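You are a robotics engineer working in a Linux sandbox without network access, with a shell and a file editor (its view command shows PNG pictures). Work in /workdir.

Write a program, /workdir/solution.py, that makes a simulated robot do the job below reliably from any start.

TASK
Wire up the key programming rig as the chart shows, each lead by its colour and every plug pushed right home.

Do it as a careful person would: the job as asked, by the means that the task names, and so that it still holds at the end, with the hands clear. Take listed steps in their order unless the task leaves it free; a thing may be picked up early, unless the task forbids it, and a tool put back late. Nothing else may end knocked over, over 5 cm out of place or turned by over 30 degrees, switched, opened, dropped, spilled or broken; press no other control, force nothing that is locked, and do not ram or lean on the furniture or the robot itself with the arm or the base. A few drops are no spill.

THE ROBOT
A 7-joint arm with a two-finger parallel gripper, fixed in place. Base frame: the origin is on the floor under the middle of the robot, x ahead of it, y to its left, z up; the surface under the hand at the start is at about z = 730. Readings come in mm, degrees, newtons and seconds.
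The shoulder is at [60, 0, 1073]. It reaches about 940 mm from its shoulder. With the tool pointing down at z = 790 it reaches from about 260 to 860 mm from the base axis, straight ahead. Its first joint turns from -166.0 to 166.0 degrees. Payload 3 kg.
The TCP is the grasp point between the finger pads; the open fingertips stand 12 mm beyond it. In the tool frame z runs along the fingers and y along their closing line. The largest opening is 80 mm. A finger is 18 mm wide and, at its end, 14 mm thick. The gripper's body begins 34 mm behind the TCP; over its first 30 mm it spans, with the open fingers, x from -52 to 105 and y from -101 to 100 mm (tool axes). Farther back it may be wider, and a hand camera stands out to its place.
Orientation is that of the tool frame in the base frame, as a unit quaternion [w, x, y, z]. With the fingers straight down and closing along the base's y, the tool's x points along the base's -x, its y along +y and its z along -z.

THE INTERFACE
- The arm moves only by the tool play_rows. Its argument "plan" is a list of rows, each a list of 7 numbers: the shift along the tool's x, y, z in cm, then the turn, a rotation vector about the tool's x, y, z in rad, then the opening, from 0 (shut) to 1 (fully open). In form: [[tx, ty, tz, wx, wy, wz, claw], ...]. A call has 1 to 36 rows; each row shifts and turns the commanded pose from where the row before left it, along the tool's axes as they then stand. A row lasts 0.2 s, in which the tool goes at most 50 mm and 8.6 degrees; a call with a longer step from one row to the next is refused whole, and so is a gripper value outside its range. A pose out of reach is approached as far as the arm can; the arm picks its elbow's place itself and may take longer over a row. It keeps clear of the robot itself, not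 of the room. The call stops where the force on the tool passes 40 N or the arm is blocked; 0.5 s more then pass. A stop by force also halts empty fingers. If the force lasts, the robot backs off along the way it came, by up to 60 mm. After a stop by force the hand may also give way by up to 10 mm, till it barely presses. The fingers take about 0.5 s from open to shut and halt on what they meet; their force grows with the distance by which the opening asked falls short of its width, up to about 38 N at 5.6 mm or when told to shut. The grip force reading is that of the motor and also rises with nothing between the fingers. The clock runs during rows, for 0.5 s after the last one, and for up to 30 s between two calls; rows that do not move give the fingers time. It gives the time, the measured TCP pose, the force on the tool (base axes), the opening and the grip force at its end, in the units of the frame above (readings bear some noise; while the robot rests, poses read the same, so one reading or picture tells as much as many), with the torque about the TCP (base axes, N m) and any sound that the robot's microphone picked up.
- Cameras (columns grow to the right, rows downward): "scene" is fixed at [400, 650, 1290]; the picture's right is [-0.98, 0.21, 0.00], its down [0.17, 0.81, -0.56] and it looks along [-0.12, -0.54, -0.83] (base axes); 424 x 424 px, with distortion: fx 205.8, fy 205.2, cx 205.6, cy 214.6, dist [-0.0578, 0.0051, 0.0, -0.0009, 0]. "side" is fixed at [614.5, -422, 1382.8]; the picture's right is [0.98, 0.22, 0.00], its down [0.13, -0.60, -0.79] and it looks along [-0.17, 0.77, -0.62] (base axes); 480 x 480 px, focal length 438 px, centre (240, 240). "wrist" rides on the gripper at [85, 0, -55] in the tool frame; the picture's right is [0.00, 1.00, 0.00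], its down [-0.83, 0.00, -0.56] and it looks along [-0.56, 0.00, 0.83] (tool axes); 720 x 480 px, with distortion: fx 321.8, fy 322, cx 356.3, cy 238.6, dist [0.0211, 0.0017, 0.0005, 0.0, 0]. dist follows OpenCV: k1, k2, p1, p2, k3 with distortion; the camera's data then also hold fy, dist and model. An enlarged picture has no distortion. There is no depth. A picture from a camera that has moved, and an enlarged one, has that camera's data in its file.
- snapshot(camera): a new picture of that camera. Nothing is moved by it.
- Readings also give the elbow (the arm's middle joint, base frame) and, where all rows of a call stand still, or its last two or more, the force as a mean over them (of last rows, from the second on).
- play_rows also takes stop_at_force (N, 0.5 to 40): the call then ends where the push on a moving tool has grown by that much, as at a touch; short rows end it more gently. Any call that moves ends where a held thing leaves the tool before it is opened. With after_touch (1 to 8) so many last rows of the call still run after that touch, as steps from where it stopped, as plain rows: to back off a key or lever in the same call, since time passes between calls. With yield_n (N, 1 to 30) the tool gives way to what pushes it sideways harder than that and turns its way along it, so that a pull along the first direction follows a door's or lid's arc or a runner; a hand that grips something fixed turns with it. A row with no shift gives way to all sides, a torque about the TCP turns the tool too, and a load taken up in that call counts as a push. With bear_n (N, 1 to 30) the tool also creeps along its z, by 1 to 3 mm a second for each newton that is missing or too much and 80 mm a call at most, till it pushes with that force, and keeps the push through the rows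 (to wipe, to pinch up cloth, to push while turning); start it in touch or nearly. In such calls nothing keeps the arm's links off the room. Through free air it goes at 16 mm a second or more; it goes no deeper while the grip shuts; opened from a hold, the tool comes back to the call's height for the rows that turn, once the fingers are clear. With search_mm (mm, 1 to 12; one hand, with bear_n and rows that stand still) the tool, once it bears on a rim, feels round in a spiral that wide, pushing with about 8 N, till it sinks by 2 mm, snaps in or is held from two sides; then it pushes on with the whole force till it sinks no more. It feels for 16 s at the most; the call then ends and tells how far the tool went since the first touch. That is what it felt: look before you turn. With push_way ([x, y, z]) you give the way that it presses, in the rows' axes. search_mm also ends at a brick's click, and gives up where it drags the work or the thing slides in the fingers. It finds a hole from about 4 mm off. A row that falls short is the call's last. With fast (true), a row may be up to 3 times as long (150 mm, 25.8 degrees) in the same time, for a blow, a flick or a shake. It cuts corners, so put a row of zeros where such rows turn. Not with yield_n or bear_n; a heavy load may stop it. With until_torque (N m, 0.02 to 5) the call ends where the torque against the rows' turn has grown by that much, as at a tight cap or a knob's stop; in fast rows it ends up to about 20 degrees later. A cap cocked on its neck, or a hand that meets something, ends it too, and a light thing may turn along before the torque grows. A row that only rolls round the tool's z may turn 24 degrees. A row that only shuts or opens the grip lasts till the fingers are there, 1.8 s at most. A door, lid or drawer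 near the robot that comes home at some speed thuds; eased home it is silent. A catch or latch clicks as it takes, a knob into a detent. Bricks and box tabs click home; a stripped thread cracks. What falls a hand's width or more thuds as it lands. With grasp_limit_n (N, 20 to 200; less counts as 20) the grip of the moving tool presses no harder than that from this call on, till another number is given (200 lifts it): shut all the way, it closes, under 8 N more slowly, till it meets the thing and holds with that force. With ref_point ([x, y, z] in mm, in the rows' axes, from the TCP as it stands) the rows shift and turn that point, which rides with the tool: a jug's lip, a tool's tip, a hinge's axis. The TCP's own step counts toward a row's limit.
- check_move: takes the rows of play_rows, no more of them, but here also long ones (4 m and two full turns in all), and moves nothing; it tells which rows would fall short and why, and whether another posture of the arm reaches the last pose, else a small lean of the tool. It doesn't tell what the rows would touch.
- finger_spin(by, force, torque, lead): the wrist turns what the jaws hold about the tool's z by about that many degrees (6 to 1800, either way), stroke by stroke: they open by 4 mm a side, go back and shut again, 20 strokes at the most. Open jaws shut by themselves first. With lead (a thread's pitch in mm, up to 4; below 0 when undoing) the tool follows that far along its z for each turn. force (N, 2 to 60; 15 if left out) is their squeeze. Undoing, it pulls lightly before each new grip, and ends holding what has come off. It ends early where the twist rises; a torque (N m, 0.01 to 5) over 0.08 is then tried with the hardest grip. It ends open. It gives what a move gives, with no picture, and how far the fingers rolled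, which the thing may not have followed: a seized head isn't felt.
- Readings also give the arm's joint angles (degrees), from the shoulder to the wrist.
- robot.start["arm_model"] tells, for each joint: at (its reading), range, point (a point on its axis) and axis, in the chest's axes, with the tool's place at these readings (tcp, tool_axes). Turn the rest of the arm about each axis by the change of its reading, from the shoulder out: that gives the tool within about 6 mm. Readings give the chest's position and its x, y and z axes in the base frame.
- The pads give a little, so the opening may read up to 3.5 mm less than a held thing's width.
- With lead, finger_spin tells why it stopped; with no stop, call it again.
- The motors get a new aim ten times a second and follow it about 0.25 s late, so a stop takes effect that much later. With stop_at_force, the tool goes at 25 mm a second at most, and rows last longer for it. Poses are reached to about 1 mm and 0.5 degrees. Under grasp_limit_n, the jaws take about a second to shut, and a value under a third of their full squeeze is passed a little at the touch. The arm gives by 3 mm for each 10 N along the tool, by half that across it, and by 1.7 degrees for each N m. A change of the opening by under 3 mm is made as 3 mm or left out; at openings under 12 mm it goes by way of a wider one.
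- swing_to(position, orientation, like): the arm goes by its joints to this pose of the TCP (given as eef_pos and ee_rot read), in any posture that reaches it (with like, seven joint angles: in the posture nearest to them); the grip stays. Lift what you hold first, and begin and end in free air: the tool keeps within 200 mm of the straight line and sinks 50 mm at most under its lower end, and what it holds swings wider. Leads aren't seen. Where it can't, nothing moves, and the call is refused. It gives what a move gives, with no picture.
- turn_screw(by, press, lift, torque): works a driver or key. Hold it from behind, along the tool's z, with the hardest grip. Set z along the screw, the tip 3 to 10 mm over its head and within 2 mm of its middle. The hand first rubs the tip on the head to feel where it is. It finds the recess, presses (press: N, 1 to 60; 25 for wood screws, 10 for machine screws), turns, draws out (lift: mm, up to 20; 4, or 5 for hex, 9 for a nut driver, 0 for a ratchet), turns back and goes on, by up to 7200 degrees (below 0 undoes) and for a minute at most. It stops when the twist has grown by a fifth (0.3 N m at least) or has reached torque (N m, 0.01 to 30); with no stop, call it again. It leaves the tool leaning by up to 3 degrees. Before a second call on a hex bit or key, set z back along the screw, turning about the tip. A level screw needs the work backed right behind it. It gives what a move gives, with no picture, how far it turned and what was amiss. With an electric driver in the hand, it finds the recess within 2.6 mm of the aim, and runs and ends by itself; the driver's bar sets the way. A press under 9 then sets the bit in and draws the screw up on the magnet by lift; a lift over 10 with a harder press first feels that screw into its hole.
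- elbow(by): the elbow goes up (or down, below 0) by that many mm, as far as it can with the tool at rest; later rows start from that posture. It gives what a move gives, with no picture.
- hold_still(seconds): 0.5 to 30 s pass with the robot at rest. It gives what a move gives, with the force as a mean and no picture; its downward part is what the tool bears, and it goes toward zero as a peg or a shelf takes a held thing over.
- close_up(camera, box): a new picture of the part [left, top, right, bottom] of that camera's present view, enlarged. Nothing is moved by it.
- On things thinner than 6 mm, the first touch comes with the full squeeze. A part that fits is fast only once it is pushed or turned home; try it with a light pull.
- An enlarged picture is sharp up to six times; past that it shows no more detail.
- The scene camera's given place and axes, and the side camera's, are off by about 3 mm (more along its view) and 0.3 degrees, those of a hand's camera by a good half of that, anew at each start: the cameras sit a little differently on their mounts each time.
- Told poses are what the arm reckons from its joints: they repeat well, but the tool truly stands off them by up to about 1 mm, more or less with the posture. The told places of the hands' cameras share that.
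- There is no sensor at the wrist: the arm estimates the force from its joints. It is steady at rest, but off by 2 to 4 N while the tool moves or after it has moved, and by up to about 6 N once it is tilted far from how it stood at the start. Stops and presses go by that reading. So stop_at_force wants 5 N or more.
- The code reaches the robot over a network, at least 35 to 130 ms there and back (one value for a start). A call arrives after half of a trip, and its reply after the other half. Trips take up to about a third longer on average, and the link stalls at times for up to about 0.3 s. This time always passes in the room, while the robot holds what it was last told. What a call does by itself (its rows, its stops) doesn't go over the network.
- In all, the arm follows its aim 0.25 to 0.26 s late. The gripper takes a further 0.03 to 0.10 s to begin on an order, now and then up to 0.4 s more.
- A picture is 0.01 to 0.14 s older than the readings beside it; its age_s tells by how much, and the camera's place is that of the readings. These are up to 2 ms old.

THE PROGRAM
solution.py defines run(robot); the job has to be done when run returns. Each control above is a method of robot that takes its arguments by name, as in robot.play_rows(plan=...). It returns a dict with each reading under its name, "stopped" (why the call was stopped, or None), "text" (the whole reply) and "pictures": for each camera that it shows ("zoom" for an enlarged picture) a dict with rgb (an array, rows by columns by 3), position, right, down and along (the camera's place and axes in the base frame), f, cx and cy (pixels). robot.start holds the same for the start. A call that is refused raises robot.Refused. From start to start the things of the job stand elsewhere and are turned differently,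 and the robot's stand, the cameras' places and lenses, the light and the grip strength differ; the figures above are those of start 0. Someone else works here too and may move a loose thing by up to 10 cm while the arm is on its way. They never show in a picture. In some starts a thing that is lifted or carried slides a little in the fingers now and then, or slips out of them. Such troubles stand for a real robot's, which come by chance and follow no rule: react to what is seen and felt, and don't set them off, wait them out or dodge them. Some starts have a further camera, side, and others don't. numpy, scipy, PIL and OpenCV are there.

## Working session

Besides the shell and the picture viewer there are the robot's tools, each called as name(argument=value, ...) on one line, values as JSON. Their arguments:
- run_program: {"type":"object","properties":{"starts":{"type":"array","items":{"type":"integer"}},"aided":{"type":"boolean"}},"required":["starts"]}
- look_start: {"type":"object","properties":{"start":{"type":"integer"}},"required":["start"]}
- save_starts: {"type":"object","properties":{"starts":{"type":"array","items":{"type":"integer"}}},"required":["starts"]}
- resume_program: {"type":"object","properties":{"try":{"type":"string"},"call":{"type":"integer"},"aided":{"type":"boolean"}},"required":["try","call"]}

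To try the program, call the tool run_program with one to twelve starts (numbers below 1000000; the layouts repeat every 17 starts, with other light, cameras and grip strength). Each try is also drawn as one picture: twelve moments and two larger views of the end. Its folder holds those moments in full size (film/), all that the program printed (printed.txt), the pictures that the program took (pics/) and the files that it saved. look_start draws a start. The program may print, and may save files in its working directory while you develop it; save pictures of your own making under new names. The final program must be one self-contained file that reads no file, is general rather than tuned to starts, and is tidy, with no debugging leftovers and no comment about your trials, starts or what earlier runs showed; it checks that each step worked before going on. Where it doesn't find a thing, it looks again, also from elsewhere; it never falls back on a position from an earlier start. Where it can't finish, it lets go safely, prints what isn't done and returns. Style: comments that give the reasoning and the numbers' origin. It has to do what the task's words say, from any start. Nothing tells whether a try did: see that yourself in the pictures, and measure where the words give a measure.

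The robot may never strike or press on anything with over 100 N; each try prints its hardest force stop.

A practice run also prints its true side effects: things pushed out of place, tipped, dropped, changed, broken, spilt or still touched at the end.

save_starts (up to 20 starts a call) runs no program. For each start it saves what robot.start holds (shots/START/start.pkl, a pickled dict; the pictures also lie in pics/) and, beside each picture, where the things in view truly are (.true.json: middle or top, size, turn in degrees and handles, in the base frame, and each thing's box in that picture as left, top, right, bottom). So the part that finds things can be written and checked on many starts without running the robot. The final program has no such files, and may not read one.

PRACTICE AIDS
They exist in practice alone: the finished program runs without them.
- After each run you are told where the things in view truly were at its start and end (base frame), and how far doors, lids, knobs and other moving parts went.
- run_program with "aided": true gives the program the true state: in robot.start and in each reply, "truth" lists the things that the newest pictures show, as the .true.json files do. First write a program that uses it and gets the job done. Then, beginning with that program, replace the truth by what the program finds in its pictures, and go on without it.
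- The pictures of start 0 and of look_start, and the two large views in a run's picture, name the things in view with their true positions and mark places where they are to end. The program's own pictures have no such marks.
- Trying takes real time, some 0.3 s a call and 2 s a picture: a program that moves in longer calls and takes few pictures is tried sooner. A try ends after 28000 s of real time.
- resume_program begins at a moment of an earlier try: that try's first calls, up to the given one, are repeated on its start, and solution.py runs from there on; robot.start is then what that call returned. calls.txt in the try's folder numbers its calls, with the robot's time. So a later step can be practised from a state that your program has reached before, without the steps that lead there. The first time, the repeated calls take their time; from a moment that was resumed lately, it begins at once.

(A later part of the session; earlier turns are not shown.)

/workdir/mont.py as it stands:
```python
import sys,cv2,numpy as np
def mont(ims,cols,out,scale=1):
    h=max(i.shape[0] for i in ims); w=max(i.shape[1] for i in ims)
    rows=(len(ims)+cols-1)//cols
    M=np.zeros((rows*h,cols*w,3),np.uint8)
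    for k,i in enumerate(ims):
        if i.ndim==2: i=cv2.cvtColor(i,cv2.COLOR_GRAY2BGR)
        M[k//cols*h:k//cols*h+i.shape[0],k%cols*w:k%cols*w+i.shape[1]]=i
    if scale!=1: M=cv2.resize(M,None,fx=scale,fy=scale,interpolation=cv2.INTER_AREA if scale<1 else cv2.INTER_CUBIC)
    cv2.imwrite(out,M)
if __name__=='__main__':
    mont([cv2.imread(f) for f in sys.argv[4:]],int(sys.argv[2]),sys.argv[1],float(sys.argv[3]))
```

```bash
cd /workdir && cat src/c_plug.py src/d_plan.py
```

```text
# Length of each lead's metal tips in mm.
TIPS = {"white": 9, "blue": 13, "black": 10, "red": 10, "yellow": 14, "green": 30}
# Half the length, width and height of a plug's body, and the radius of its edges.
BODY, ROUND = np.array([16.0, 8.6, 7.6]), 2.7


def table_colour(view, rig):
    """The median colour of the table in front of the rig, which measures this picture's light."""
    u, d = np.meshgrid(np.arange(-50, 750, 4.0), np.arange(30, 280, 4.0))
    pixels = view.pixel(rig.point(u, d, 0))
    return np.median(sample(view.rgb, pixels)[view.shows(pixels)], 0)


def likeness(rgb, table):
    """For each lead colour, how much each pixel looks like it (0 to 1).

    Log ratios to the table's colour take out exposure and colour cast; each limit lies about
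    halfway between the lead's colour and the nearest other one.
    """
    r, g, b = np.moveaxis(np.log((rgb.astype(np.float32) + 10) / (table + 10).astype(np.float32)), -1, 0)

    def over(value, limit, width):
        return np.clip((value - limit) / width + 0.5, 0, 1)

    grey = over(b - g, 0.11, 0.1) * over(0.48, b - g, 0.1) * over(0.18, np.abs(r - g + 0.15), 0.1)
    return {"red": over(r - g, 0.1, 0.1) * over(r + b - 2 * g, 0.3, 0.2),
            "green": over(g - r, 0.5, 0.3) * over(0.2, b - g, 0.2),
            "blue": over(b - g, 0.5, 0.15),
            "yellow": over(g - b, 0.25, 0.25) * over(0.3, np.abs(r - g), 0.1) * over(g, -0.5, 0.3),
            "white": grey * over(g, -0.2, 0.2),
            "black": grey * over(-0.45, g, 0.2)}


class Plug:
    """A plug on the table: its body's middle, the way its tip points, and how well it matched."""

    def __init__(self, colour, middle, yaw, score):
        self.colour, self.middle, self.yaw, self.score = colour, middle, yaw, score

    def near(self, others, distance):
        return [other for other in others if np.linalg.norm(other.middle - self.middle) < distance]


def plug_scores(view, like, middles, yaws):
    """How well a plug lying at each pose explains a likeness picture: 1 at best."""
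    body = [[x, y, 0] for x in (-14, -9, -3, 3, 9, 14) for y in (-6.5, 0, 6.5)]
    neck = [[x, y, 0] for x, y in ((-19, -2), (-19, 2), (-23, 0), (-27, 0), (-31, 0), (-36, 0))]
    # Just outside the body: x, y and the outward direction.
    rim = np.array([[x, 10.5 * s, 0, s] for x in (-12, -6, 0, 6, 12) for s in (-1, 1)]
                   + [[18, y, 1, 0] for y in (-7, -3, 3, 7)]
                   + [[x, 8 * s, -1, 0] for x in (-19, -26, -33) for s in (-1, 1)])
    axes = spin("z", np.reshape(yaws, (-1, 1)))
    eye = np.einsum("ni,nij->nj", view.o - middles, axes)
    # The outline runs along the foot of the sides that face the camera and along the top of the others.
    level = np.where(eye[:, :2] @ rim[:, 2:].T > 0, -BODY[2], BODY[2]) * 0.8
    around = np.concatenate([np.broadcast_to(rim[:, :2], level.shape + (2,)), level[..., None]], -1)

    def mean(points):
        return sample(like, view.pixel(middles[:, None] + points @ axes.transpose(0, 2, 1))).mean(1)

    return 0.75 * mean(np.array(body, float)) + 0.25 * mean(np.array(neck, float)) - 1.3 * mean(around)


def settle_plug(view, like, colour, middle, yaws):
    """The best matching plug near `middle`, by a search that narrows in three rounds."""
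    for step, turn in ((3, 0), (1.2, 3), (0.4, 1)):
        x, y, yaw = (grid.ravel() for grid in np.meshgrid(*[np.arange(-2, 3) * step] * 2, yaws if turn == 0 else
                                                          yaws + np.arange(-3, 4) * turn))
        middles = middle + np.c_[x, y, 0 * x]
        scores = plug_scores(view, like, middles, yaw)
        middle, yaws = middles[scores.argmax()], yaw[scores.argmax()]
    return Plug(colour, middle, yaws, scores.max())


class Ground:
    """The table in front of the rig as one hand-camera view shows it, in cells of 1 mm."""

    U, D = np.meshgrid(np.arange(-200, 800.0), np.arange(0, TABLE_EDGE))

    def __init__(self, view, rig):
        self.view, self.rig = view, rig
        self.likes = likeness(cv2.GaussianBlur(view.rgb, (0, 0), 0.7), table_colour(view, rig))
        self.points = rig.point(self.U, self.D, 5)
        pixels = view.pixel(self.points)
        # The fingers fill the picture from 14.5 degrees below its middle on.
        sight = (self.points - view.o) @ view.M.T
        self.seen = view.shows(pixels) & (sight[..., 1] < 0.258 * sight[..., 2])
        self.maps = {colour: sample(like, pixels) * self.seen for colour, like in self.likes.items()}

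    def plugs(self, colour):
        """The plugs of this colour that lie in the view, best match first."""
        # A plug fills a square of 13 mm, of which a cord fills a third; a box fills one of 35 mm.
        ground = self.maps[colour]
        full = cv2.blur(ground, (13, 13))
        spots = np.argwhere((full > 0.62) & (cv2.blur(ground, (35, 35)) < 0.85))
        full, found, plugs = cv2.blur(full, (11, 11)), [], []
        while len(spots):
            spot = spots[full[tuple(spots.T)].argmax()]
            spots = spots[np.linalg.norm(spots - spot, axis=1) > 12]
            middle = self.rig.point(self.U[tuple(spot)], self.D[tuple(spot)], BODY[2])
            found.append(settle_plug(self.view, self.likes[colour], colour, middle, np.arange(0, 360, 15.0)))
        for plug in sorted(found, key=lambda plug: -plug.score):
            ends = [self.cell(plug.middle + x * heading(plug.yaw)) for x in (-30, 0, 12)]
            if plug.score > 0.7 and all(self.seen[end] for end in ends) and not plug.near(plugs, 18):
                plugs.append(plug)
        return plugs

    def cell(self, points):
        u, d, _ = np.moveaxis(self.rig.local(points), -1, 0)
        return (np.clip(np.round(d), 0, len(self.U) - 1).astype(int),
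                np.clip(np.round(u - self.U[0, 0]), 0, self.U.shape[1] - 1).astype(int))


def plug_outline(eye):
    """The silhouette of a plug's rounded body from `eye`, as short edges, leaving out where the cord leaves."""
    corners = (BODY - ROUND) * np.array([[x, y, z] for x in (-1, 1) for y in (-1, 1) for z in (-1, 1)])
    rays = corners - eye
    flat = (rays / -(rays @ eye)[:, None]) @ np.linalg.svd(eye[None])[2][1:].T
    hull = corners[ConvexHull(flat).vertices]
    sides = np.roll(hull, -1, 0) - hull
    normals = np.cross(sides, hull - eye)
    normals *= np.sign(np.sum(normals * hull, 1, keepdims=True)) / np.linalg.norm(normals, axis=1, keepdims=True)
    marks = []
    for corner, side, normal, before in zip(hull, sides, normals, np.roll(normals, 1, 0)):
        count = int(np.linalg.norm(np.cross(side, eye)) / np.linalg.norm(eye) / 1.5) + 1
        marks += [(corner + side * (k + 0.5) / count, normal) for k in range(count)]
        if normal @ before < 0.7:
            marks += [(corner, normal * share + before * (1 - share)) for share in (0.33, 0.67)]
    core, normal = np.array(marks).transpose(1, 0, 2)
    normal /= np.linalg.norm(normal, axis=1, keepdims=True)
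    points = core + ROUND * normal
    along = np.cross(normal, points - eye)
    along *= 0.35 / np.linalg.norm(along, axis=1, keepdims=True)
    free = (points[:, 0] > 0) | (np.abs(points[:, 1]) > 4.6)
    return np.stack([points - along, points + along], 1)[free], core[free]


def any_step(profiles):
    return np.linalg.norm(ndimage.gaussian_filter1d(profiles, 1.2, axis=1, order=1, mode="nearest"), axis=2)


def fit_held(view, place, axes):
    """The pose of a plug between the pads, near the given one, and the share of its outline that shows.

    The pads leave it free only to slide and tip in their plane, so that plane is searched first.
    """
    slopes = [ndimage.gaussian_filter(view.rgb.astype(np.float32), (2, 2, 0), order=order)
              for order in ((0, 1, 0), (1, 0, 0))]
    shifts = np.array([[x, y, z] for x in np.arange(-9, 9.1, 0.5) for y in (-0.3, 0, 0.3) for z in np.arange(-7, 7.1, 0.5)]) @ axes.T
    best = []
    for tip in np.arange(-24, 25, 2):
        turned = axes @ spin("y", tip)
        ends, inside = (place + points @ turned.T for points in plug_outline((view.o - place) @ turned))
        normal = edge_lines(view, ends, inside)[2]
        pixels = view.pixel(ends.mean(1) + shifts[:, None])
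        step = np.linalg.norm(sum(sample(slopes[k], pixels) * normal[:, k, None] for k in (0, 1)), axis=2)
        # Edges across the plug are few, but they alone tell where it is along the fingers.
        weight = 1 + 2 * np.abs(normal[:, 1])
        score = (step / (step + 4)) @ weight / weight.sum()
        best.append((score.max(), place + shifts[score.argmax()], turned))
    _, place, axes = max(best, key=lambda entry: entry[0])
    place, axes, misses = fit_outline([view], plug_outline, place, axes, [0.7, 0.4, 0.3], [3, 3, 3, 0.3, 6, 0.3], any_step)
    return place, axes, np.mean(misses < 0.12)


# The sockets, counted from the left, that the chart has each lead join.
WIRING = {"white": (0, 1), "black": (2, 4), "blue": (3, 6), "red": (5, 7), "green": (8, 9), "yellow": (10, 11)}
# A lead that is set aside has its plugs this far to either side of its place and this far from the rig.
ASIDE_HALF, ASIDE_OUT = 24, 95


def overlap(first, second, margin):
    return max(0, min(first[1], second[1]) - max(first[0], second[0]) + margin)


def plan(loose, wired, last_place, asides=2):
    """The cheapest way to wire the loose leads: (cost, steps), a step being (colour, place or None).

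    `loose` gives the stretch along the rig that each lead lies on. A wired lead hangs out over
    the table and would trap whatever lies under it, so leads in the way are first set aside.
    Costs are millimetres of overlap; setting a lead aside counts as 25, and more if it is far.
    """
    if not loose:
        return 0, []
    zones = {colour: SOCKETS[list(pair)] for colour, pair in WIRING.items()}
    rests = {colour: {name: span for name, span in loose.items() if name != colour} for colour in loose}
    # A finger beside a plug needs 20 mm up to the next cord.
    trapped = {colour: sum(overlap(zones[colour], span, 20) for span in rests[colour].values()) for colour in loose}
    free = [colour for colour in loose if trapped[colour] == 0]
    options = []
    for colour in free[:1] or sorted(loose, key=trapped.get)[:2]:
        cost, steps = plan(rests[colour], wired + [colour], last_place, asides)
        options.append((cost + trapped[colour], [(colour, None)] + steps))
    for colour in loose if asides and not free else []:
        places = np.arange(0, last_place, 5.0)
        spans = [(place - ASIDE_HALF - 9, place + ASIDE_HALF + 9) for place in places]
        taken = list(rests[colour].values()) + [zones[name] for name in wired]
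        costs = np.array([25 + 2 * sum(overlap(span, other, 20) for other in taken) for span in spans])
        costs = costs + np.abs(places - np.mean(loose[colour])) / 25
        for name in rests[colour]:
            if overlap(zones[name], loose[colour], 20) > 0:
                # The best place that clears this lead's way, with 10 mm to spare if there is room.
                index = np.argmin(costs + [overlap(zones[name], span, 20) + overlap(zones[name], span, 30) / 5 for span in spans])
                if costs[index] < 120:
                    cost, steps = plan({**loose, colour: spans[index]}, wired, last_place, asides - 1)
                    options.append((cost + costs[index], [(colour, places[index])] + steps))
    return min(options, key=lambda option: option[0])


class Scene:
    """The loose plugs and the cords, put together from views along the rig."""

    def __init__(self, grounds):
        self.rig = grounds[0].rig
        self.cell = grounds[0].cell
        off = np.array([np.where(ground.seen, np.abs(Ground.U - self.rig.local(ground.view.o)[0]), 1e4) for ground in grounds])
        self.masks, self.plugs = {}, {}
        for colour in WIRING:
            joined = np.take_along_axis(np.array([ground.maps[colour] for ground in grounds]), off.argmin(0)[None], 0)[0]
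            self.masks[colour] = cv2.blur(joined, (3, 3)) > 0.55
            # A plug shows best in the view that is most nearly over it.
            ranked = sorted(((plug.score - distance[self.cell(plug.middle)] / 1500, plug)
                             for ground, distance in zip(grounds, off) for plug in ground.plugs(colour)),
                            key=lambda entry: -entry[0])
            self.plugs[colour] = []
            for _, plug in ranked:
                if not plug.near(self.plugs[colour], 18):
                    self.plugs[colour].append(plug)

    def span(self, colour, plugs):
        """The stretch along the rig that a lead covers, as far out as wired leads reach (180 mm)."""
        pieces = ndimage.label(cv2.dilate(self.masks[colour].astype(np.uint8), np.ones((9, 9))))[0]
        own = np.isin(pieces, [pieces[self.cell(plug.middle)] for plug in plugs]) & self.masks[colour]
        along = np.r_[Ground.U[own & (Ground.D < 180)], [self.rig.local(plug.middle)[0] for plug in plugs]]
        return along.min(), along.max()
```

```bash
cd /workdir && cat src/e_job.py; cat dv.py ov.py; ls runs shots
```

```text
# What stands in the hand's way, as (u from, u to, d to, h to) in the rig's frame: its cases and their bolts.
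FIXTURES = [(-35, 595, 0, 83)] + [(u - 12, u + 12, 24, 9) for u in (0, 112, 231, 351, 473, 565)]
# The fingertips pass 15 mm over the cases, and over any cord, with the TCP at this height.
TRAVEL = 110
# A lead is 350 mm from plug to plug: its far plug stays put within this distance, and hangs free from this height.
SLACK, HANG = 270, 375


class Held:
    """A plug between the pads: its middle in the tool frame, and the tool's pitch that holds it level."""

    def __init__(self, colour, offset, pitch):
        self.colour, self.offset, self.pitch = colour, offset, pitch

    def pose(self, middle, yaw):
        return middle - tool_axes(yaw, self.pitch) @ self.offset, yaw, self.pitch


class Job:
    def __init__(self, robot):
        self.robot, self.arm = robot, Arm(robot)
        self.rig = None
        self.seated = set()
        self.held = None

    # Looking

    def travel(self, pose):
        """Goes to a pose with an empty hand, by a way that is high enough for cases and cords."""
        floor = self.rig.origin[2] + TRAVEL
        raised = [(np.r_[place[:2], floor], yaw, pitch) for place, yaw, pitch in (self.arm.pose, pose) if place[2] < floor - 1]
        return self.arm.move(*raised, pose)

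    def find_rig(self):
        arm = self.arm
        table = 730
        views = [View(pic) for pic in self.robot.start["pictures"].values()]
        _, origin, yaw = rig_guesses(views, table)[0]
        self.rig = Rig(origin, yaw)
        views = []
        for u in (100, 282, 465):
            self.travel((self.rig.point(u, 120, 170), yaw, 5))
            if not views:
                calibrate(arm)
            views.append(arm.look())
        self.rig = fit_rig(views, self.rig)
        log("rig", self.rig.origin, self.rig.yaw, arm.mount_error)  # DEV

    def overview(self, u):
        """The table from the rig to its edge, from straight over `u`."""
        self.arm.claw = 0.5
        self.travel((self.rig.point(u, 120, 250), self.rig.yaw, -20))
        ground = Ground(self.arm.look(), self.rig)
        dump("over", ground.view, self.arm, rig=vars(self.rig))  # DEV
        return ground

    def survey(self):
        places = sorted((60, 300, 540), reverse=bool(self.rig.local(self.arm.aim)[0] > 300))
        return Scene([self.overview(u) for u in places])

    def loose_plugs(self, plugs):
        """Leaves out the seated plugs, which show as if they lay further in on the table."""
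        result = []
        for plug in plugs:
            u, d, _ = self.rig.local(plug.middle)
            if not (d < 25 and any(abs(u - SOCKETS[k]) < 45 for k in self.seated & set(WIRING[plug.colour]))):
                result.append(plug)
        return result

    # Picking

    def headroom(self, place, yaw, pitch, opening):
        """The least gap between the hand and the rig with its seated plugs."""
        body = [[x, y, -34] for x in (-32, -16, 0, 16, 32) for y in range(-102, 103, 12)]
        camera = [[x, y, -34] for x in (60, 75, 89) for y in (-20, 0, 20)]
        tips = [[x, s * (opening / 2 + y), 12] for x in (-9, 9) for y in (0, 7, 14) for s in (-1, 1)]
        u, d, h = self.rig.local(place + np.array(body + camera + tips) @ tool_axes(yaw, pitch).T).T
        boxes = FIXTURES + [(SOCKETS[k] - 9, SOCKETS[k] + 9, 46, 50) for k in self.seated]
        return min(np.max([left - u, u - right, d - out, h - top], 0).min() for left, right, out, top in boxes)

    def best_grasp(self, plug, ground, pitch):
        """The grasp that keeps the fingers off other things: (cost, pose, opening).

        The pads turn a plug that lies askew between them, so the hand need not be quite in line.
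        """
        busy = np.max(list(ground.maps.values()), 0)
        solid = cv2.blur(busy, (9, 9)) > 0.8
        options = []
        for twist in (0, -10, 10, -20, 20, -30, 30):
            for slide in (0, -3, 3, -6):
                for play in (10, 6):
                    yaw, lean, angle = plug.yaw + twist, np.radians(pitch), np.radians(abs(twist))
                    opening = 2 * BODY[1] / np.cos(angle) + 18 * np.tan(angle) + play
                    pads = plug.middle + (slide - 1.5) * heading(plug.yaw)
                    feet = np.array([[x, s * (opening / 2 + y), 0] for x in range(-9, 10, 2) for y in range(0, 16, 2) for s in (-1, 1)])
                    under = ground.cell(pads + feet @ spin("z", yaw).T)
                    cords = busy[under].mean()
                    # The fingertips stop 3.5 mm over the table, or 5.5 mm where a cord (4 mm) lies under them.
                    height = (5.5 if cords > 0.03 else 3.5) + 12 * np.cos(lean) + 9 * np.sin(lean)
                    pose = pads - 8 * np.sin(lean) * heading(yaw) + (height - BODY[2]) * UP, yaw, pitch
                    cost = abs(twist) / 10 + abs(slide) / 3 + (play < 10) + 20 * cords + 300 * solid[under].mean()
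                    cost += 5 * max(0, 4 - self.headroom(*pose, opening)) + max(0, abs(wrap(yaw - bearing(pads))) - 145)
                    options.append((cost, pose, opening))
        return min(options, key=lambda option: option[0])

    def pick(self, plug, pitch):
        """Takes a plug from the table by its sides, after a close look at how it lies now."""
        arm = self.arm
        arm.claw = 0.4
        yaw = bearing(plug.middle) + np.clip(wrap(plug.yaw - bearing(plug.middle)), -145, 145)
        self.travel((plug.middle + (TRAVEL - BODY[2]) * UP, yaw, min(pitch, 10)))
        ground = Ground(arm.look(plug.middle, 2), self.rig)
        dump("near", ground.view, arm, rig=vars(self.rig))  # DEV
        near = plug.near(ground.plugs(plug.colour), 25)
        if not near:
            raise Trouble(f"the {plug.colour} plug is no longer where it was")
        plug = near[0]
        cost, (place, yaw, pitch), opening = self.best_grasp(plug, ground, pitch)
        log("pick", plug.colour, self.rig.local(plug.middle), wrap(plug.yaw - self.rig.yaw), plug.score, "cost", cost, "twist", yaw - plug.yaw, "open", opening, "pitch", pitch)  # DEV
        if cost > 25:
            raise Trouble(f"there is no room for the fingers at the {plug.colour} plug")
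        arm.claw = round(opening / 80, 2)
        clear = self.headroom(place + 45 * UP, yaw, pitch, opening) > 8
        if not (arm.move(*[(place + h * UP, yaw, pitch) for h in (90, 45)[:1 + clear]], step=30)
                and arm.move((place, yaw, pitch), step=5, stop_at_force=10)):
            rep(arm, "blocked")  # DEV
            raise Trouble(f"something is in the way at the {plug.colour} plug")
        rep(arm, "down")  # DEV
        arm.grip(0)
        rep(arm, "grip")  # DEV
        offset = (plug.middle - arm.place) @ arm.axes * [1, 0, 1]
        self.held = Held(plug.colour, offset, pitch)
        dump("h0", arm.look(arm.place + arm.axes @ offset, 4), arm, held=vars(self.held), rig=vars(self.rig))  # DEV
        self.check_hold()

    def check_hold(self):
        # The pads give by 1 mm: a plug reads 16 mm, or 14 mm when it lies on its side.
        if not 12.5 < self.arm.state["opening"] < 17.8:
            raise Trouble(f"the {self.held.colour} plug is not between the fingers")

    # Carrying

    def haul(self, *poses, step=30):
        reached = self.arm.move(*poses, step=step)
        self.check_hold()
        if not reached:
            rep(self.arm, "haul")  # DEV
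            raise Trouble(f"the way with the {self.held.colour} plug is blocked")

    def carry(self, goal, other=None, landing=None):
        """Brings the held plug's middle to `goal`, pointing at the rig.

        If the lead's other plug, at `other`, is too far from there it would be dragged through
        the other leads. Then the whole lead is lifted and that plug let down at `landing`.
        """
        rig, held = self.rig, self.held
        place, yaw, pitch = self.arm.pose
        u, d, h = rig.local(place)
        goal_u, goal_d, _ = rig.local(goal)
        if other is None or np.linalg.norm((other - goal)[:2]) < SLACK:
            self.haul((place + 25 * UP, yaw, pitch), (rig.point(u, max(d, 70), 95), yaw, pitch),
                      held.pose(rig.point(goal_u, goal_d, 85), rig.yaw))
        else:
            over = rig.local(other)
            self.haul((place + 25 * UP, yaw, pitch), (rig.point((u + over[0]) / 2, max(d, 90), 200), yaw, pitch),
                      (rig.point(over[0], over[1] + 20, HANG), rig.yaw, 10))
            self.haul((rig.point(landing, 60, HANG), rig.yaw, 10), step=35)
            self.robot.hold_still(seconds=1.5)
            self.haul((rig.point(landing, 60, 320), rig.yaw, 10), (rig.point((landing + goal_u) / 2, 150, 200), rig.yaw, 10),
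                      held.pose(rig.point(goal_u, goal_d, 85), rig.yaw), step=15)
        self.haul(held.pose(goal, rig.yaw), step=15)

    def let_go(self):
        """Opens just enough to pass a neighbouring plug, and lifts the hand off."""
        self.arm.grip(27)
        self.held = None
        self.arm.rise(max(20, TRAVEL - self.rig.local(self.arm.aim)[2]), step=20)

    def put_down(self):
        """Lays the held plug on the table under it."""
        place, yaw, _ = self.arm.pose
        u, d, h = self.rig.local(place + self.arm.aim_axes @ self.held.offset)
        self.arm.move(self.held.pose(self.rig.point(u, d, min(h, 20)), yaw), step=15)
        self.arm.move(self.held.pose(self.rig.point(u, d, BODY[2] + 1.5), yaw), step=4, stop_at_force=8)
        self.let_go()

    # Plugging in

    def measure_hold(self):
        """Looks how the plug sits in the fingers, since it may have slid."""
        arm, held = self.arm, self.held
        middle = arm.place + arm.axes @ held.offset
        view = arm.look(middle, 4)
        dump("hand", view, arm, held=vars(held), rig=vars(self.rig))  # DEV
        middle, axes, share = fit_held(view, middle, arm.axes @ tool_axes(0, held.pitch).T)
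        tip = (axes[:, 0] @ arm.axes)
        offset, pitch = (middle - arm.place) @ arm.axes, np.degrees(np.arctan2(tip[2], -tip[0]))
        log("held", held.offset, held.pitch, "->", offset, pitch, "share", share)  # DEV
        if share < 0.45:
            raise Trouble(f"the {held.colour} plug does not sit properly in the fingers")
        held.offset, held.pitch = offset, pitch

    def push(self, hole, aside):
        """One try at the socket, aimed `aside` (along, up) from its middle. True if the plug snapped home."""
        arm, rig, held = self.arm, self.rig, self.held
        length = TIPS[held.colour]
        aim = hole + aside[0] * rig.along + aside[1] * UP

        def pose(depth):
            return held.pose(aim + (depth - length - BODY[0]) * rig.into, rig.yaw)

        def depth():
            return (arm.place - pose(0)[0]) @ rig.into

        self.haul(pose(-14), step=12)
        # The joints' friction leaves the hand up to 1.5 mm off its aim; take that out on the way in.
        error = np.zeros(3)
        for gap in (-8, -3):
            self.haul((pose(gap)[0] - error, rig.yaw, held.pitch), step=3)
            miss = arm.place - pose(gap)[0]
            error += 0.7 * (miss - (miss @ rig.into) * rig.into)
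            log("  gap", gap, rig.local(miss + rig.origin))  # DEV
        aim = aim - error
        rest = arm.force
        # The arm gives 1 mm for each 2.7 N. Each push aims as far beyond the plug as its force needs.
        ahead, snapped = 6.0, False
        for _ in range(12):
            moved = arm.move(pose(ahead), step=2)
            self.check_hold()
            snapped = snapped or "snap" in arm.heard
            force = (rest - arm.force) @ rig.into
            log("  push", ahead, "depth", depth(), "F", force, "side", rig.local(arm.force - rest + rig.origin)[[0, 2]], "at", rig.local(arm.place - pose(0)[0] - error + rig.origin)[[0, 2]], arm.heard, arm.state["stopped"])  # DEV
            if not moved or force > (24 if snapped else 32) or (force > 12 and depth() < 1.5):
                break
            ahead = max(ahead + 1.5, min(depth() + 12, length + 11)) if force > 12 or depth() > 1.5 else ahead + 2
        reached = depth()
        arm.move(pose(reached + 0.5 if snapped else -14), step=4)
        return snapped

    def plug_in(self, socket):
        arm, rig = self.arm, self.rig
        self.measure_hold()
        hole = rig.point(SOCKETS[socket], 0, SOCKET_HEIGHT)
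        view = arm.look(hole, 5)
        dump("socket", view, arm, socket=socket, rig=vars(rig))  # DEV
        seen = fit_socket(view, rig, socket)
        log("socket", socket, None if seen is None else rig.local(seen) - rig.local(hole))  # DEV
        hole = hole if seen is None else seen
        for aside in ((0, 0), (0, 1.5), (0, -1.5), (1.5, 0), (-1.5, 0)):
            if self.push(hole, aside):
                self.seated.add(socket)
                dump("in", arm.look(arm.place + arm.axes @ self.held.offset, 4), arm, held=vars(self.held), hole=hole, rig=vars(rig))  # DEV
                self.let_go()
                dump("seated", arm.look(hole, 3), arm, socket=socket, rig=vars(rig))  # DEV
                return
        raise Trouble(f"the {self.held.colour} plug does not go into socket {socket + 1}")

    def pitch_for(self, place):
        """The least pitch, from 10 degrees, with which the arm reaches `place` pointing at the rig.

        The wrist is 207 mm up the tool and 88 mm nearer the shoulder, and reaches 700 mm.
        """
        for pitch in range(10, 25):
            wrist = place - 207 * tool_axes(self.rig.yaw, pitch)[:, 2] - 88 * heading(bearing(place))
            if np.linalg.norm(wrist - SHOULDER) < 690:
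                break
        return pitch

    def bring(self, plug, other, socket=None, place=None, landing=None):
        rig = self.rig
        goal = rig.point(place, ASIDE_OUT, 40) if socket is None else rig.point(SOCKETS[socket], 72, SOCKET_HEIGHT)
        self.pick(plug, self.pitch_for(goal if socket is None else rig.point(SOCKETS[socket], 15, 52)))
        self.carry(goal, other, landing)
        if socket is None:
            self.put_down()
        else:
            self.plug_in(socket)

    def move_lead(self, colour, plugs, place):
        """Wires a lead, or sets it aside at `place`."""
        rig = self.rig
        plugs = sorted(plugs, key=lambda plug: rig.local(plug.middle)[0])
        goals = SOCKETS[list(WIRING[colour])] if place is None else np.array([place - ASIDE_HALF, place + ASIDE_HALF])
        # The plug on the side that the lead moves to goes first, so that the cord does not cross itself.
        first = int(np.mean(goals) > np.mean([rig.local(plug.middle)[0] for plug in plugs]))
        second = 1 - first
        sockets = WIRING[colour] if place is None else (None, None)
        far = np.linalg.norm((plugs[second].middle - rig.point(goals[first], 72, 0))[:2]) >= SLACK
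        self.bring(plugs[first], plugs[second].middle, sockets[first], goals[first], goals[second])
        ground = self.overview(goals[second] if far else rig.local(plugs[second].middle)[0])
        rest = [plug for plug in self.loose_plugs(ground.plugs(colour))
                if place is None or np.linalg.norm(plug.middle - rig.point(goals[first], ASIDE_OUT, 7)) > 15]
        if not rest:
            raise Trouble(f"the second {colour} plug is not in sight")
        self.bring(rest[0], None, sockets[second], goals[second])

    def work(self):
        self.find_rig()
        for _ in range(10):
            todo = [colour for colour, pair in WIRING.items() if not set(pair) <= self.seated]
            if not todo:
                break
            scene = self.survey()
            plugs = {colour: self.loose_plugs(scene.plugs[colour])[:2] for colour in todo}
            loose = {colour: scene.span(colour, plugs[colour]) for colour in todo}
            cost, steps = plan(loose, [colour for colour in WIRING if colour not in todo], 680)
            log("plan", loose, cost, steps)  # DEV
            colour, place = steps[0]
            self.move_lead(colour, plugs[colour], place)
        self.survey()  # DEV


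def run(robot):
    Job(robot).work()
import pickle,cv2,sys,glob,json,os,numpy as np
from mont import mont
np.set_printoptions(suppress=True,precision=2,linewidth=170)
_src=''.join(open(f).read() for f in sorted(glob.glob('/workdir/src/*.py')))
open('/workdir/core.py','w').write(_src)
from core import *
def L(f):
    d=pickle.load(open(f,'rb'))
    if 'v' in d:
        v=View.__new__(View); v.__dict__.update(d['v']); d['view']=v
    elif 'pic' in d: d['view']=View(d['pic'])
    return d
def PV(f):
    p=json.load(open(f[:-4]+'.json')); p['rgb']=np.ascontiguousarray(cv2.imread(f)[...,::-1]); return View(p)
def bgr(v): return np.ascontiguousarray(v.rgb[...,::-1])
def ortho(v,o,a,b,ar,br,res):
    A,B=np.meshgrid(np.arange(*ar,res),np.arange(*br,res))
    return sample(v.rgb,v.pixel(o+A[...,None]*a+B[...,None]*b))[...,::-1].copy()
if __name__=='__main__':
    mont([bgr(L(f'{sys.argv[1]}/{t}.pkl')['view']) for t in sys.argv[4:]],int(sys.argv[2]),'v/a.png',float(sys.argv[3]))
# montage of dumps matching patterns: ov.py RUN cols scale pattern...
from dv import *
fs=sorted(f for p in sys.argv[4:] for f in glob.glob(f'runs/{sys.argv[1]}/*{p}*.pkl'))
ims=[]
for f in fs:
    im=bgr(L(f)['view']); cv2.putText(im,f.split('/')[-2][4:]+' '+os.path.basename(f)[:-4],(5,470),0,.9,(255,0,255),2); ims.append(im)
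mont(ims,int(sys.argv[2]),'v/a.png',float(sys.argv[3]))
runs:
002_start0
003_start0
004_start0
005_start0
006_start0
008_start0
008_start1
008_start10
008_start11
008_start2
008_start3
008_start4
008_start5
008_start6
008_start7
008_start8
008_start9
009_start0
010_start0
011_start0
012_start10
013_start10

shots:
0
1
10
11
12
13
14
15
16
17
18
19
2
20
21
22
23
24
25
26
27
28
29
3
30
31
32
33
34
35
36
4
5
6
7
8
9
```

```bash
cd /workdir && ls runs/013_start10 | head -100; cat runs/013_start10/log.txt | cut -c1-220 | tail -80; cat t8.py; ls v
```

```text
001_over.pkl
002_over.pkl
003_over.pkl
004_near.pkl
005_h0.pkl
006_over.pkl
007_near.pkl
008_h0.pkl
009_over.pkl
010_over.pkl
011_over.pkl
012_near.pkl
013_h0.pkl
014_hand.pkl
015_socket.pkl
016_in.pkl
017_seated.pkl
018_over.pkl
019_near.pkl
020_h0.pkl
021_hand.pkl
022_socket.pkl
023_in.pkl
024_seated.pkl
025_over.pkl
026_over.pkl
027_over.pkl
028_near.pkl
029_h0.pkl
030_over.pkl
031_near.pkl
032_h0.pkl
033_over.pkl
034_over.pkl
035_over.pkl
036_near.pkl
037_h0.pkl
038_hand.pkl
039_socket.pkl
040_in.pkl
041_seated.pkl
042_over.pkl
043_near.pkl
044_h0.pkl
045_hand.pkl
046_socket.pkl
047_in.pkl
048_seated.pkl
049_over.pkl
050_over.pkl
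051_over.pkl
052_near.pkl
053_h0.pkl
054_hand.pkl
055_socket.pkl
056_in.pkl
057_seated.pkl
058_over.pkl
059_near.pkl
060_h0.pkl
061_hand.pkl
062_socket.pkl
063_in.pkl
064_seated.pkl
065_over.pkl
066_over.pkl
067_over.pkl
068_near.pkl
069_h0.pkl
070_hand.pkl
071_socket.pkl
072_in.pkl
073_seated.pkl
074_over.pkl
075_near.pkl
076_h0.pkl
077_hand.pkl
078_socket.pkl
079_in.pkl
080_seated.pkl
081_over.pkl
082_over.pkl
083_over.pkl
084_near.pkl
calls.txt
film
film.png
log.txt
pics
printed.txt
solution.py
pick white [223.  125.2   7.6] -6.04 1.0 cost 0.0 twist 0.0 open 27.2 pitch 10
   down e [-0.8  0.1  0.4] F [2.1, -1.2, 1.8] o 27.2 0.0 j [92, 36, -36, 141, 93, 16, -68] []
   grip e [-0.8  0.1  0.5] F [2.2, -1.1, 1.7] o 16.2 30.4 j [92, 36, -36, 141, 93, 16, -68] []
   [053_h0] t 237.7 real 336
   [054_hand] t 253.2 real 367
held [-1.7 -0.  10.2] 10 -> [-1.4  0.1  9.5] 9.46 share 0.94
   [055_socket] t 253.2 real 369
socket 0 [-0.4  0.2  0.6]
  gap -8 [ 0.4  0.4 -0.3]
  gap -3 [ 0.1  0.2 -0.1]
  push 6.0 depth 3.53 F 5.51 side [-0.9  1.2] at [ 0.  -0.2]  None
  push 15.53 depth 10.32 F 11.17 side [0.6 3.6] at [-0.1 -0.1] heard: snap None
  push 20 depth 10.39 F 25.6 side [2.  8.4] at [-0.  -0.1]  None
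   [056_in] t 262.7 real 386
   [057_seated] t 264.8 real 388
   [058_over] t 266.4 real 390
   [059_near] t 269.8 real 393
pick white [ 75.5 148.3   7.6] -72.04 1.0 cost 0.0 twist 0.0 open 27.2 pitch 10
   down e [ 0.2 -0.2  0.1] F [3.3, 0.3, -1.1] o 27.2 0.1 j [87, 27, -21, 148, -5, 8, 100] []
   grip e [ 0.3 -0.2  0.1] F [3.3, 0.3, -1.1] o 16.2 30.9 j [87, 27, -21, 148, -5, 8, 100] []
   [060_h0] t 274.7 real 397
   [061_hand] t 279.2 real 407
held [-0.8  0.   9.7] 10 -> [1.5 0.3 9. ] 9.72 share 0.9
   [062_socket] t 279.2 real 410
socket 1 [-0.3  0.3  0.6]
  gap -8 [ 0.1  0.7 -0.2]
  gap -3 [ 0.3  0.9 -0.3]
  push 6.0 depth 3.84 F 3.82 side [-1.4  1.1] at [-0.2 -0.1]  None
  push 15.84 depth 10.77 F 13.15 side [1.5 6.5] at [-0.3 -0.4] heard: snap None
  push 20 depth 10.77 F 25.6 side [1.5 8. ] at [-0.3 -0.4]  None
   [063_in] t 289.0 real 425
   [064_seated] t 291.2 real 428
   [065_over] t 292.6 real 429
   [066_over] t 295.3 real 432
   [067_over] t 297.3 real 434
plan {'black': [95.0, 159.0], 'blue': [308.0, 363.0], 'red': [597.0, 666.0]} 0 [['black', None], ['blue', None], ['red', None]]
   [068_near] t 302.2 real 438
pick black [149.  131.4   7.6] -7.04 1.0 cost 0.0 twist 0.0 open 27.2 pitch 10
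   down e [-0.  -0.7  0.2] F [1.5, 1.1, 0.4] o 27.2 0.1 j [59, 27, -10, 152, -16, -9, 29] []
   grip e [-0.  -0.7  0.3] F [1.5, 1.0, 0.4] o 16.2 31.2 j [59, 27, -10, 152, -16, -9, 29] []
   [069_h0] t 307.8 real 442
   [070_hand] t 310.7 real 448
held [-1.6  0.  10. ] 10 -> [-0.7  0.4  9.5] 9.73 share 0.83
   [071_socket] t 310.7 real 450
socket 4 [-0.2  0.3  0.6]
  gap -8 [-0.2  0.5 -0.2]
  gap -3 [-0.2  0.6  0.5]
  push 6.0 depth 4.77 F 1.56 side [-0.4 -0.4] at [-0.1 -0.4]  None
  push 16.77 depth 12.33 F 12.16 side [0.6 0.9] at [-0.3 -0.5] heard: snap None
  push 21 depth 12.4 F 24.04 side [-0.2  4.9] at [-0.4 -0.5]  None
   [072_in] t 320.6 real 465
   [073_seated] t 322.7 real 467
   [074_over] t 324.5 real 469
   [075_near] t 327.1 real 471
pick black [108.7 104.    7.6] 55.96 1.0 cost 1.0 twist 0.0 open 27.2 pitch 10
   down e [-0.7 -0.6  0.1] F [1.0, 2.3, -0.7] o 27.2 0.0 j [38, 29, 16, 145, 8, 0, -57] []
   grip e [-0.7 -0.6  0.2] F [1.4, 1.8, -0.5] o 16.2 31.1 j [38, 29, 16, 145, 8, 0, -57] []
   [076_h0] t 331.9 real 475
   [077_hand] t 335.9 real 482
held [ 1.3 -0.   9.4] 10 -> [-1.   0.3  8.8] 3.42 share 0.64
   [078_socket] t 335.9 real 484
socket 2 [-0.5  0.2  0.8]
  gap -8 [-0.   0.9 -0.2]
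  gap -3 [-0.   0.6  0.2]
  push 6.0 depth 3.5 F 6.57 side [-1.6  1.6] at [-0.3 -0.1]  None
  push 15.5 depth 3.71 F 33.02 side [-1.7 10.9] at [-0.2  0.3]  None
  gap -8 [ 0.4  0.8 -0.3]
  gap -3 [-0.2  0.2  0.3]
  push 6.0 depth 4.7 F 0.64 side [0.6 4.7] at [0.1 0.3]  None
  push 16.7 depth 8.52 F 21.99 side [-0.2  7.9] at [-0.1  0.3]  None
  push 20.52 depth 11.49 F 24.47 side [-0.2  9. ] at [0.1 0.2] heard: snap None
   [079_in] t 353.3 real 512
   [080_seated] t 355.5 real 514
   [081_over] t 357.1 real 516
   [082_over] t 359.0 real 518
   [083_over] t 361.7 real 520
plan {'blue': [308.0, 363.0], 'red': [597.0, 666.0]} 0 [['blue', None], ['red', None]]
   [084_near] t 366.0 real 524
pick blue [317.3  94.    7.6] -1.04 1.0 cost 10.39 twist -30.0 open 40.25 pitch 10
   blocked e [0. 0. 0.] F [3.5, 1.0, -1.2] o 40.0 0.1 j [45, 28, -8, 144, 30, -1, -6] ["stopped in row 10: the force on the tool changed by as much as was asked; the commanded pose now lies on the row's line, as far alon
from dv import *
R=pickle.load(open('rigs.pkl','rb'))
ims=[]
for s in range(12):
    rig=Rig(np.r_[R[s][0][:2],730],R[s][1])
    U,D=np.meshgrid(np.arange(-160,720,1.),np.arange(0,340,1.))
    P=rig.point(U,D,5.); best=np.full(U.shape,1e9); im=np.zeros(U.shape+(3,),np.uint8)
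    for i in range(3):
        v=L(f'runs/008_start{s}/top{i}.pkl')['view']; px=v.pixel(P); c=np.linalg.norm(P-v.o,axis=-1)+1e5*~v.shows(px)
        m=c<best; best[m]=c[m]; im[m]=sample(bgr(v),px)[m]
    for k,c in zip(SOCKETS,[(255,255,255)]*2+[(0,0,0),(255,0,0),(0,0,0),(0,0,255),(255,0,0),(0,0,255)]+[(0,200,0)]*2+[(0,255,255)]*2): cv2.rectangle(im,(int(k+152),0),(int(k+168),12),c,-1)
    cv2.putText(im,str(s),(820,40),0,1,(0,0,255),2)
    ims.append(im)
mont(ims,2,'v/a.png',.95)
a.png
b.png
scene.png
side.png
wrist.png
```

View /workdir/runs/013_start10/film.png

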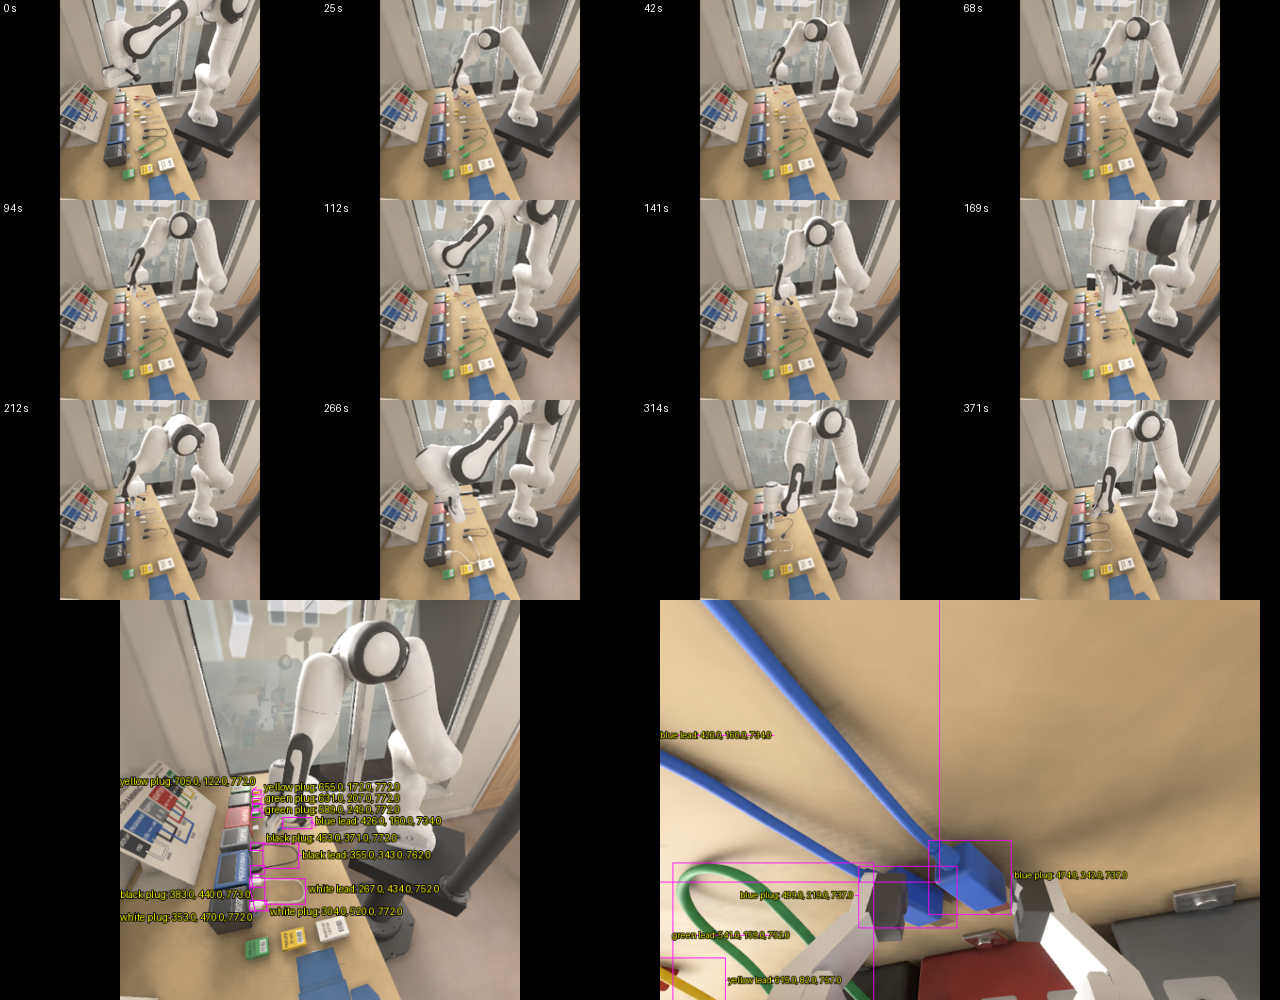

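```bash
cd /workdir && python3 t8.py && cat t14.py && cat shots/12/pics/*scene.true.json | head -c 1500; ls shots/12 shots/12/pics
```

```text
from dv import *
import time
R=pickle.load(open('rigs.pkl','rb'))
for s in range(12):
    rig=Rig(np.r_[R[s][0][:2],730],R[s][1])
    sc=Scene([Ground(L(f'runs/008_start{s}/top{i}.pkl')['view'],rig) for i in range(3)])
    loose={c:sc.span(c,sc.plugs[c][:2]) for c in WIRING}
    t=time.time(); cost,steps=plan(loose,[],680)
    print(s,[len(sc.plugs[c]) for c in WIRING],{c[:3]:(int(a),int(b)) for c,(a,b) in sorted(loose.items(),key=lambda x:x[1])}); print('   ',round(cost),' '.join(c+('' if p is None else f'>{p:.0f}') for c,p in steps),round(time.time()-t,1))
{"time_s": 0.0, "things": [{"name": "green lead", "centre": [238.0, 324.0, 734.0], "corners": [[310.0, 328.0, 737.0], [288.0, 376.0, 737.0], [186.0, 326.0, 732.0], [206.0, 284.0, 732.0]], "top_z": 738.0, "box": [254, 300, 303, 333]}, {"name": "green plug", "centre": [319.0, 390.0, 737.0], "size": [17.0, 15.0, 72.0], "yaw": -65.0, "tilt": 90, "foot_top_z": [730.0, 745.0], "box": [226, 313, 254, 324]}, {"name": "green plug", "centre": [341.0, 343.0, 737.0], "size": [17.0, 15.0, 72.0], "yaw": -65.0, "tilt": 90, "foot_top_z": [730.0, 745.0], "box": [229, 295, 255, 305]}, {"name": "black lead", "centre": [397.0, 238.0, 734.0], "corners": [[400.0, 187.0, 732.0], [448.0, 290.0, 737.0], [400.0, 310.0, 737.0], [358.0, 205.0, 732.0]], "top_z": 738.0, "box": [221, 254, 261, 279]}, {"name": "black plug", "centre": [409.0, 332.0, 737.0], "size": [17.0, 15.0, 52.0], "yaw": -23.0, "tilt": 90, "foot_top_z": [730.0, 745.0], "box": [216, 278, 232, 289]}, {"name": "black plug", "centre": [457.0, 311.0, 737.0], "size": [17.0, 15.0, 52.0], "yaw": -23.0, "tilt": 90, "foot_top_z": [730.0, 745.0], "box":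 [207, 265, 222, 275]}, {"name": "white lead", "centre": [417.0, 141.0, 734.0], "corners": [[412.0, 90.0, 732.0], [475.0, 184.0, 737.0], [431.0, 211.0, 737.0], [373.0, 114.0, 732.0]], "top_z": 738.0, "box": [234, 236, 270, 255]}, {"name": "white plug", "centre": [443.0, 231.0, 737.0], "size": [17.0, 15.0, 51.0], "yaw": -32.0, "tilt": 90, "foot_top_z": [730.0, 745.0], "box": [224, 252, 240, 260]}, {"nshots/12:
pics
start.pkl

shots/12/pics:
000_scene.json
000_scene.png
000_scene.true.json
000_side.json
000_side.png
000_side.true.json
000_wrist.json
000_wrist.png
000_wrist.true.json
```

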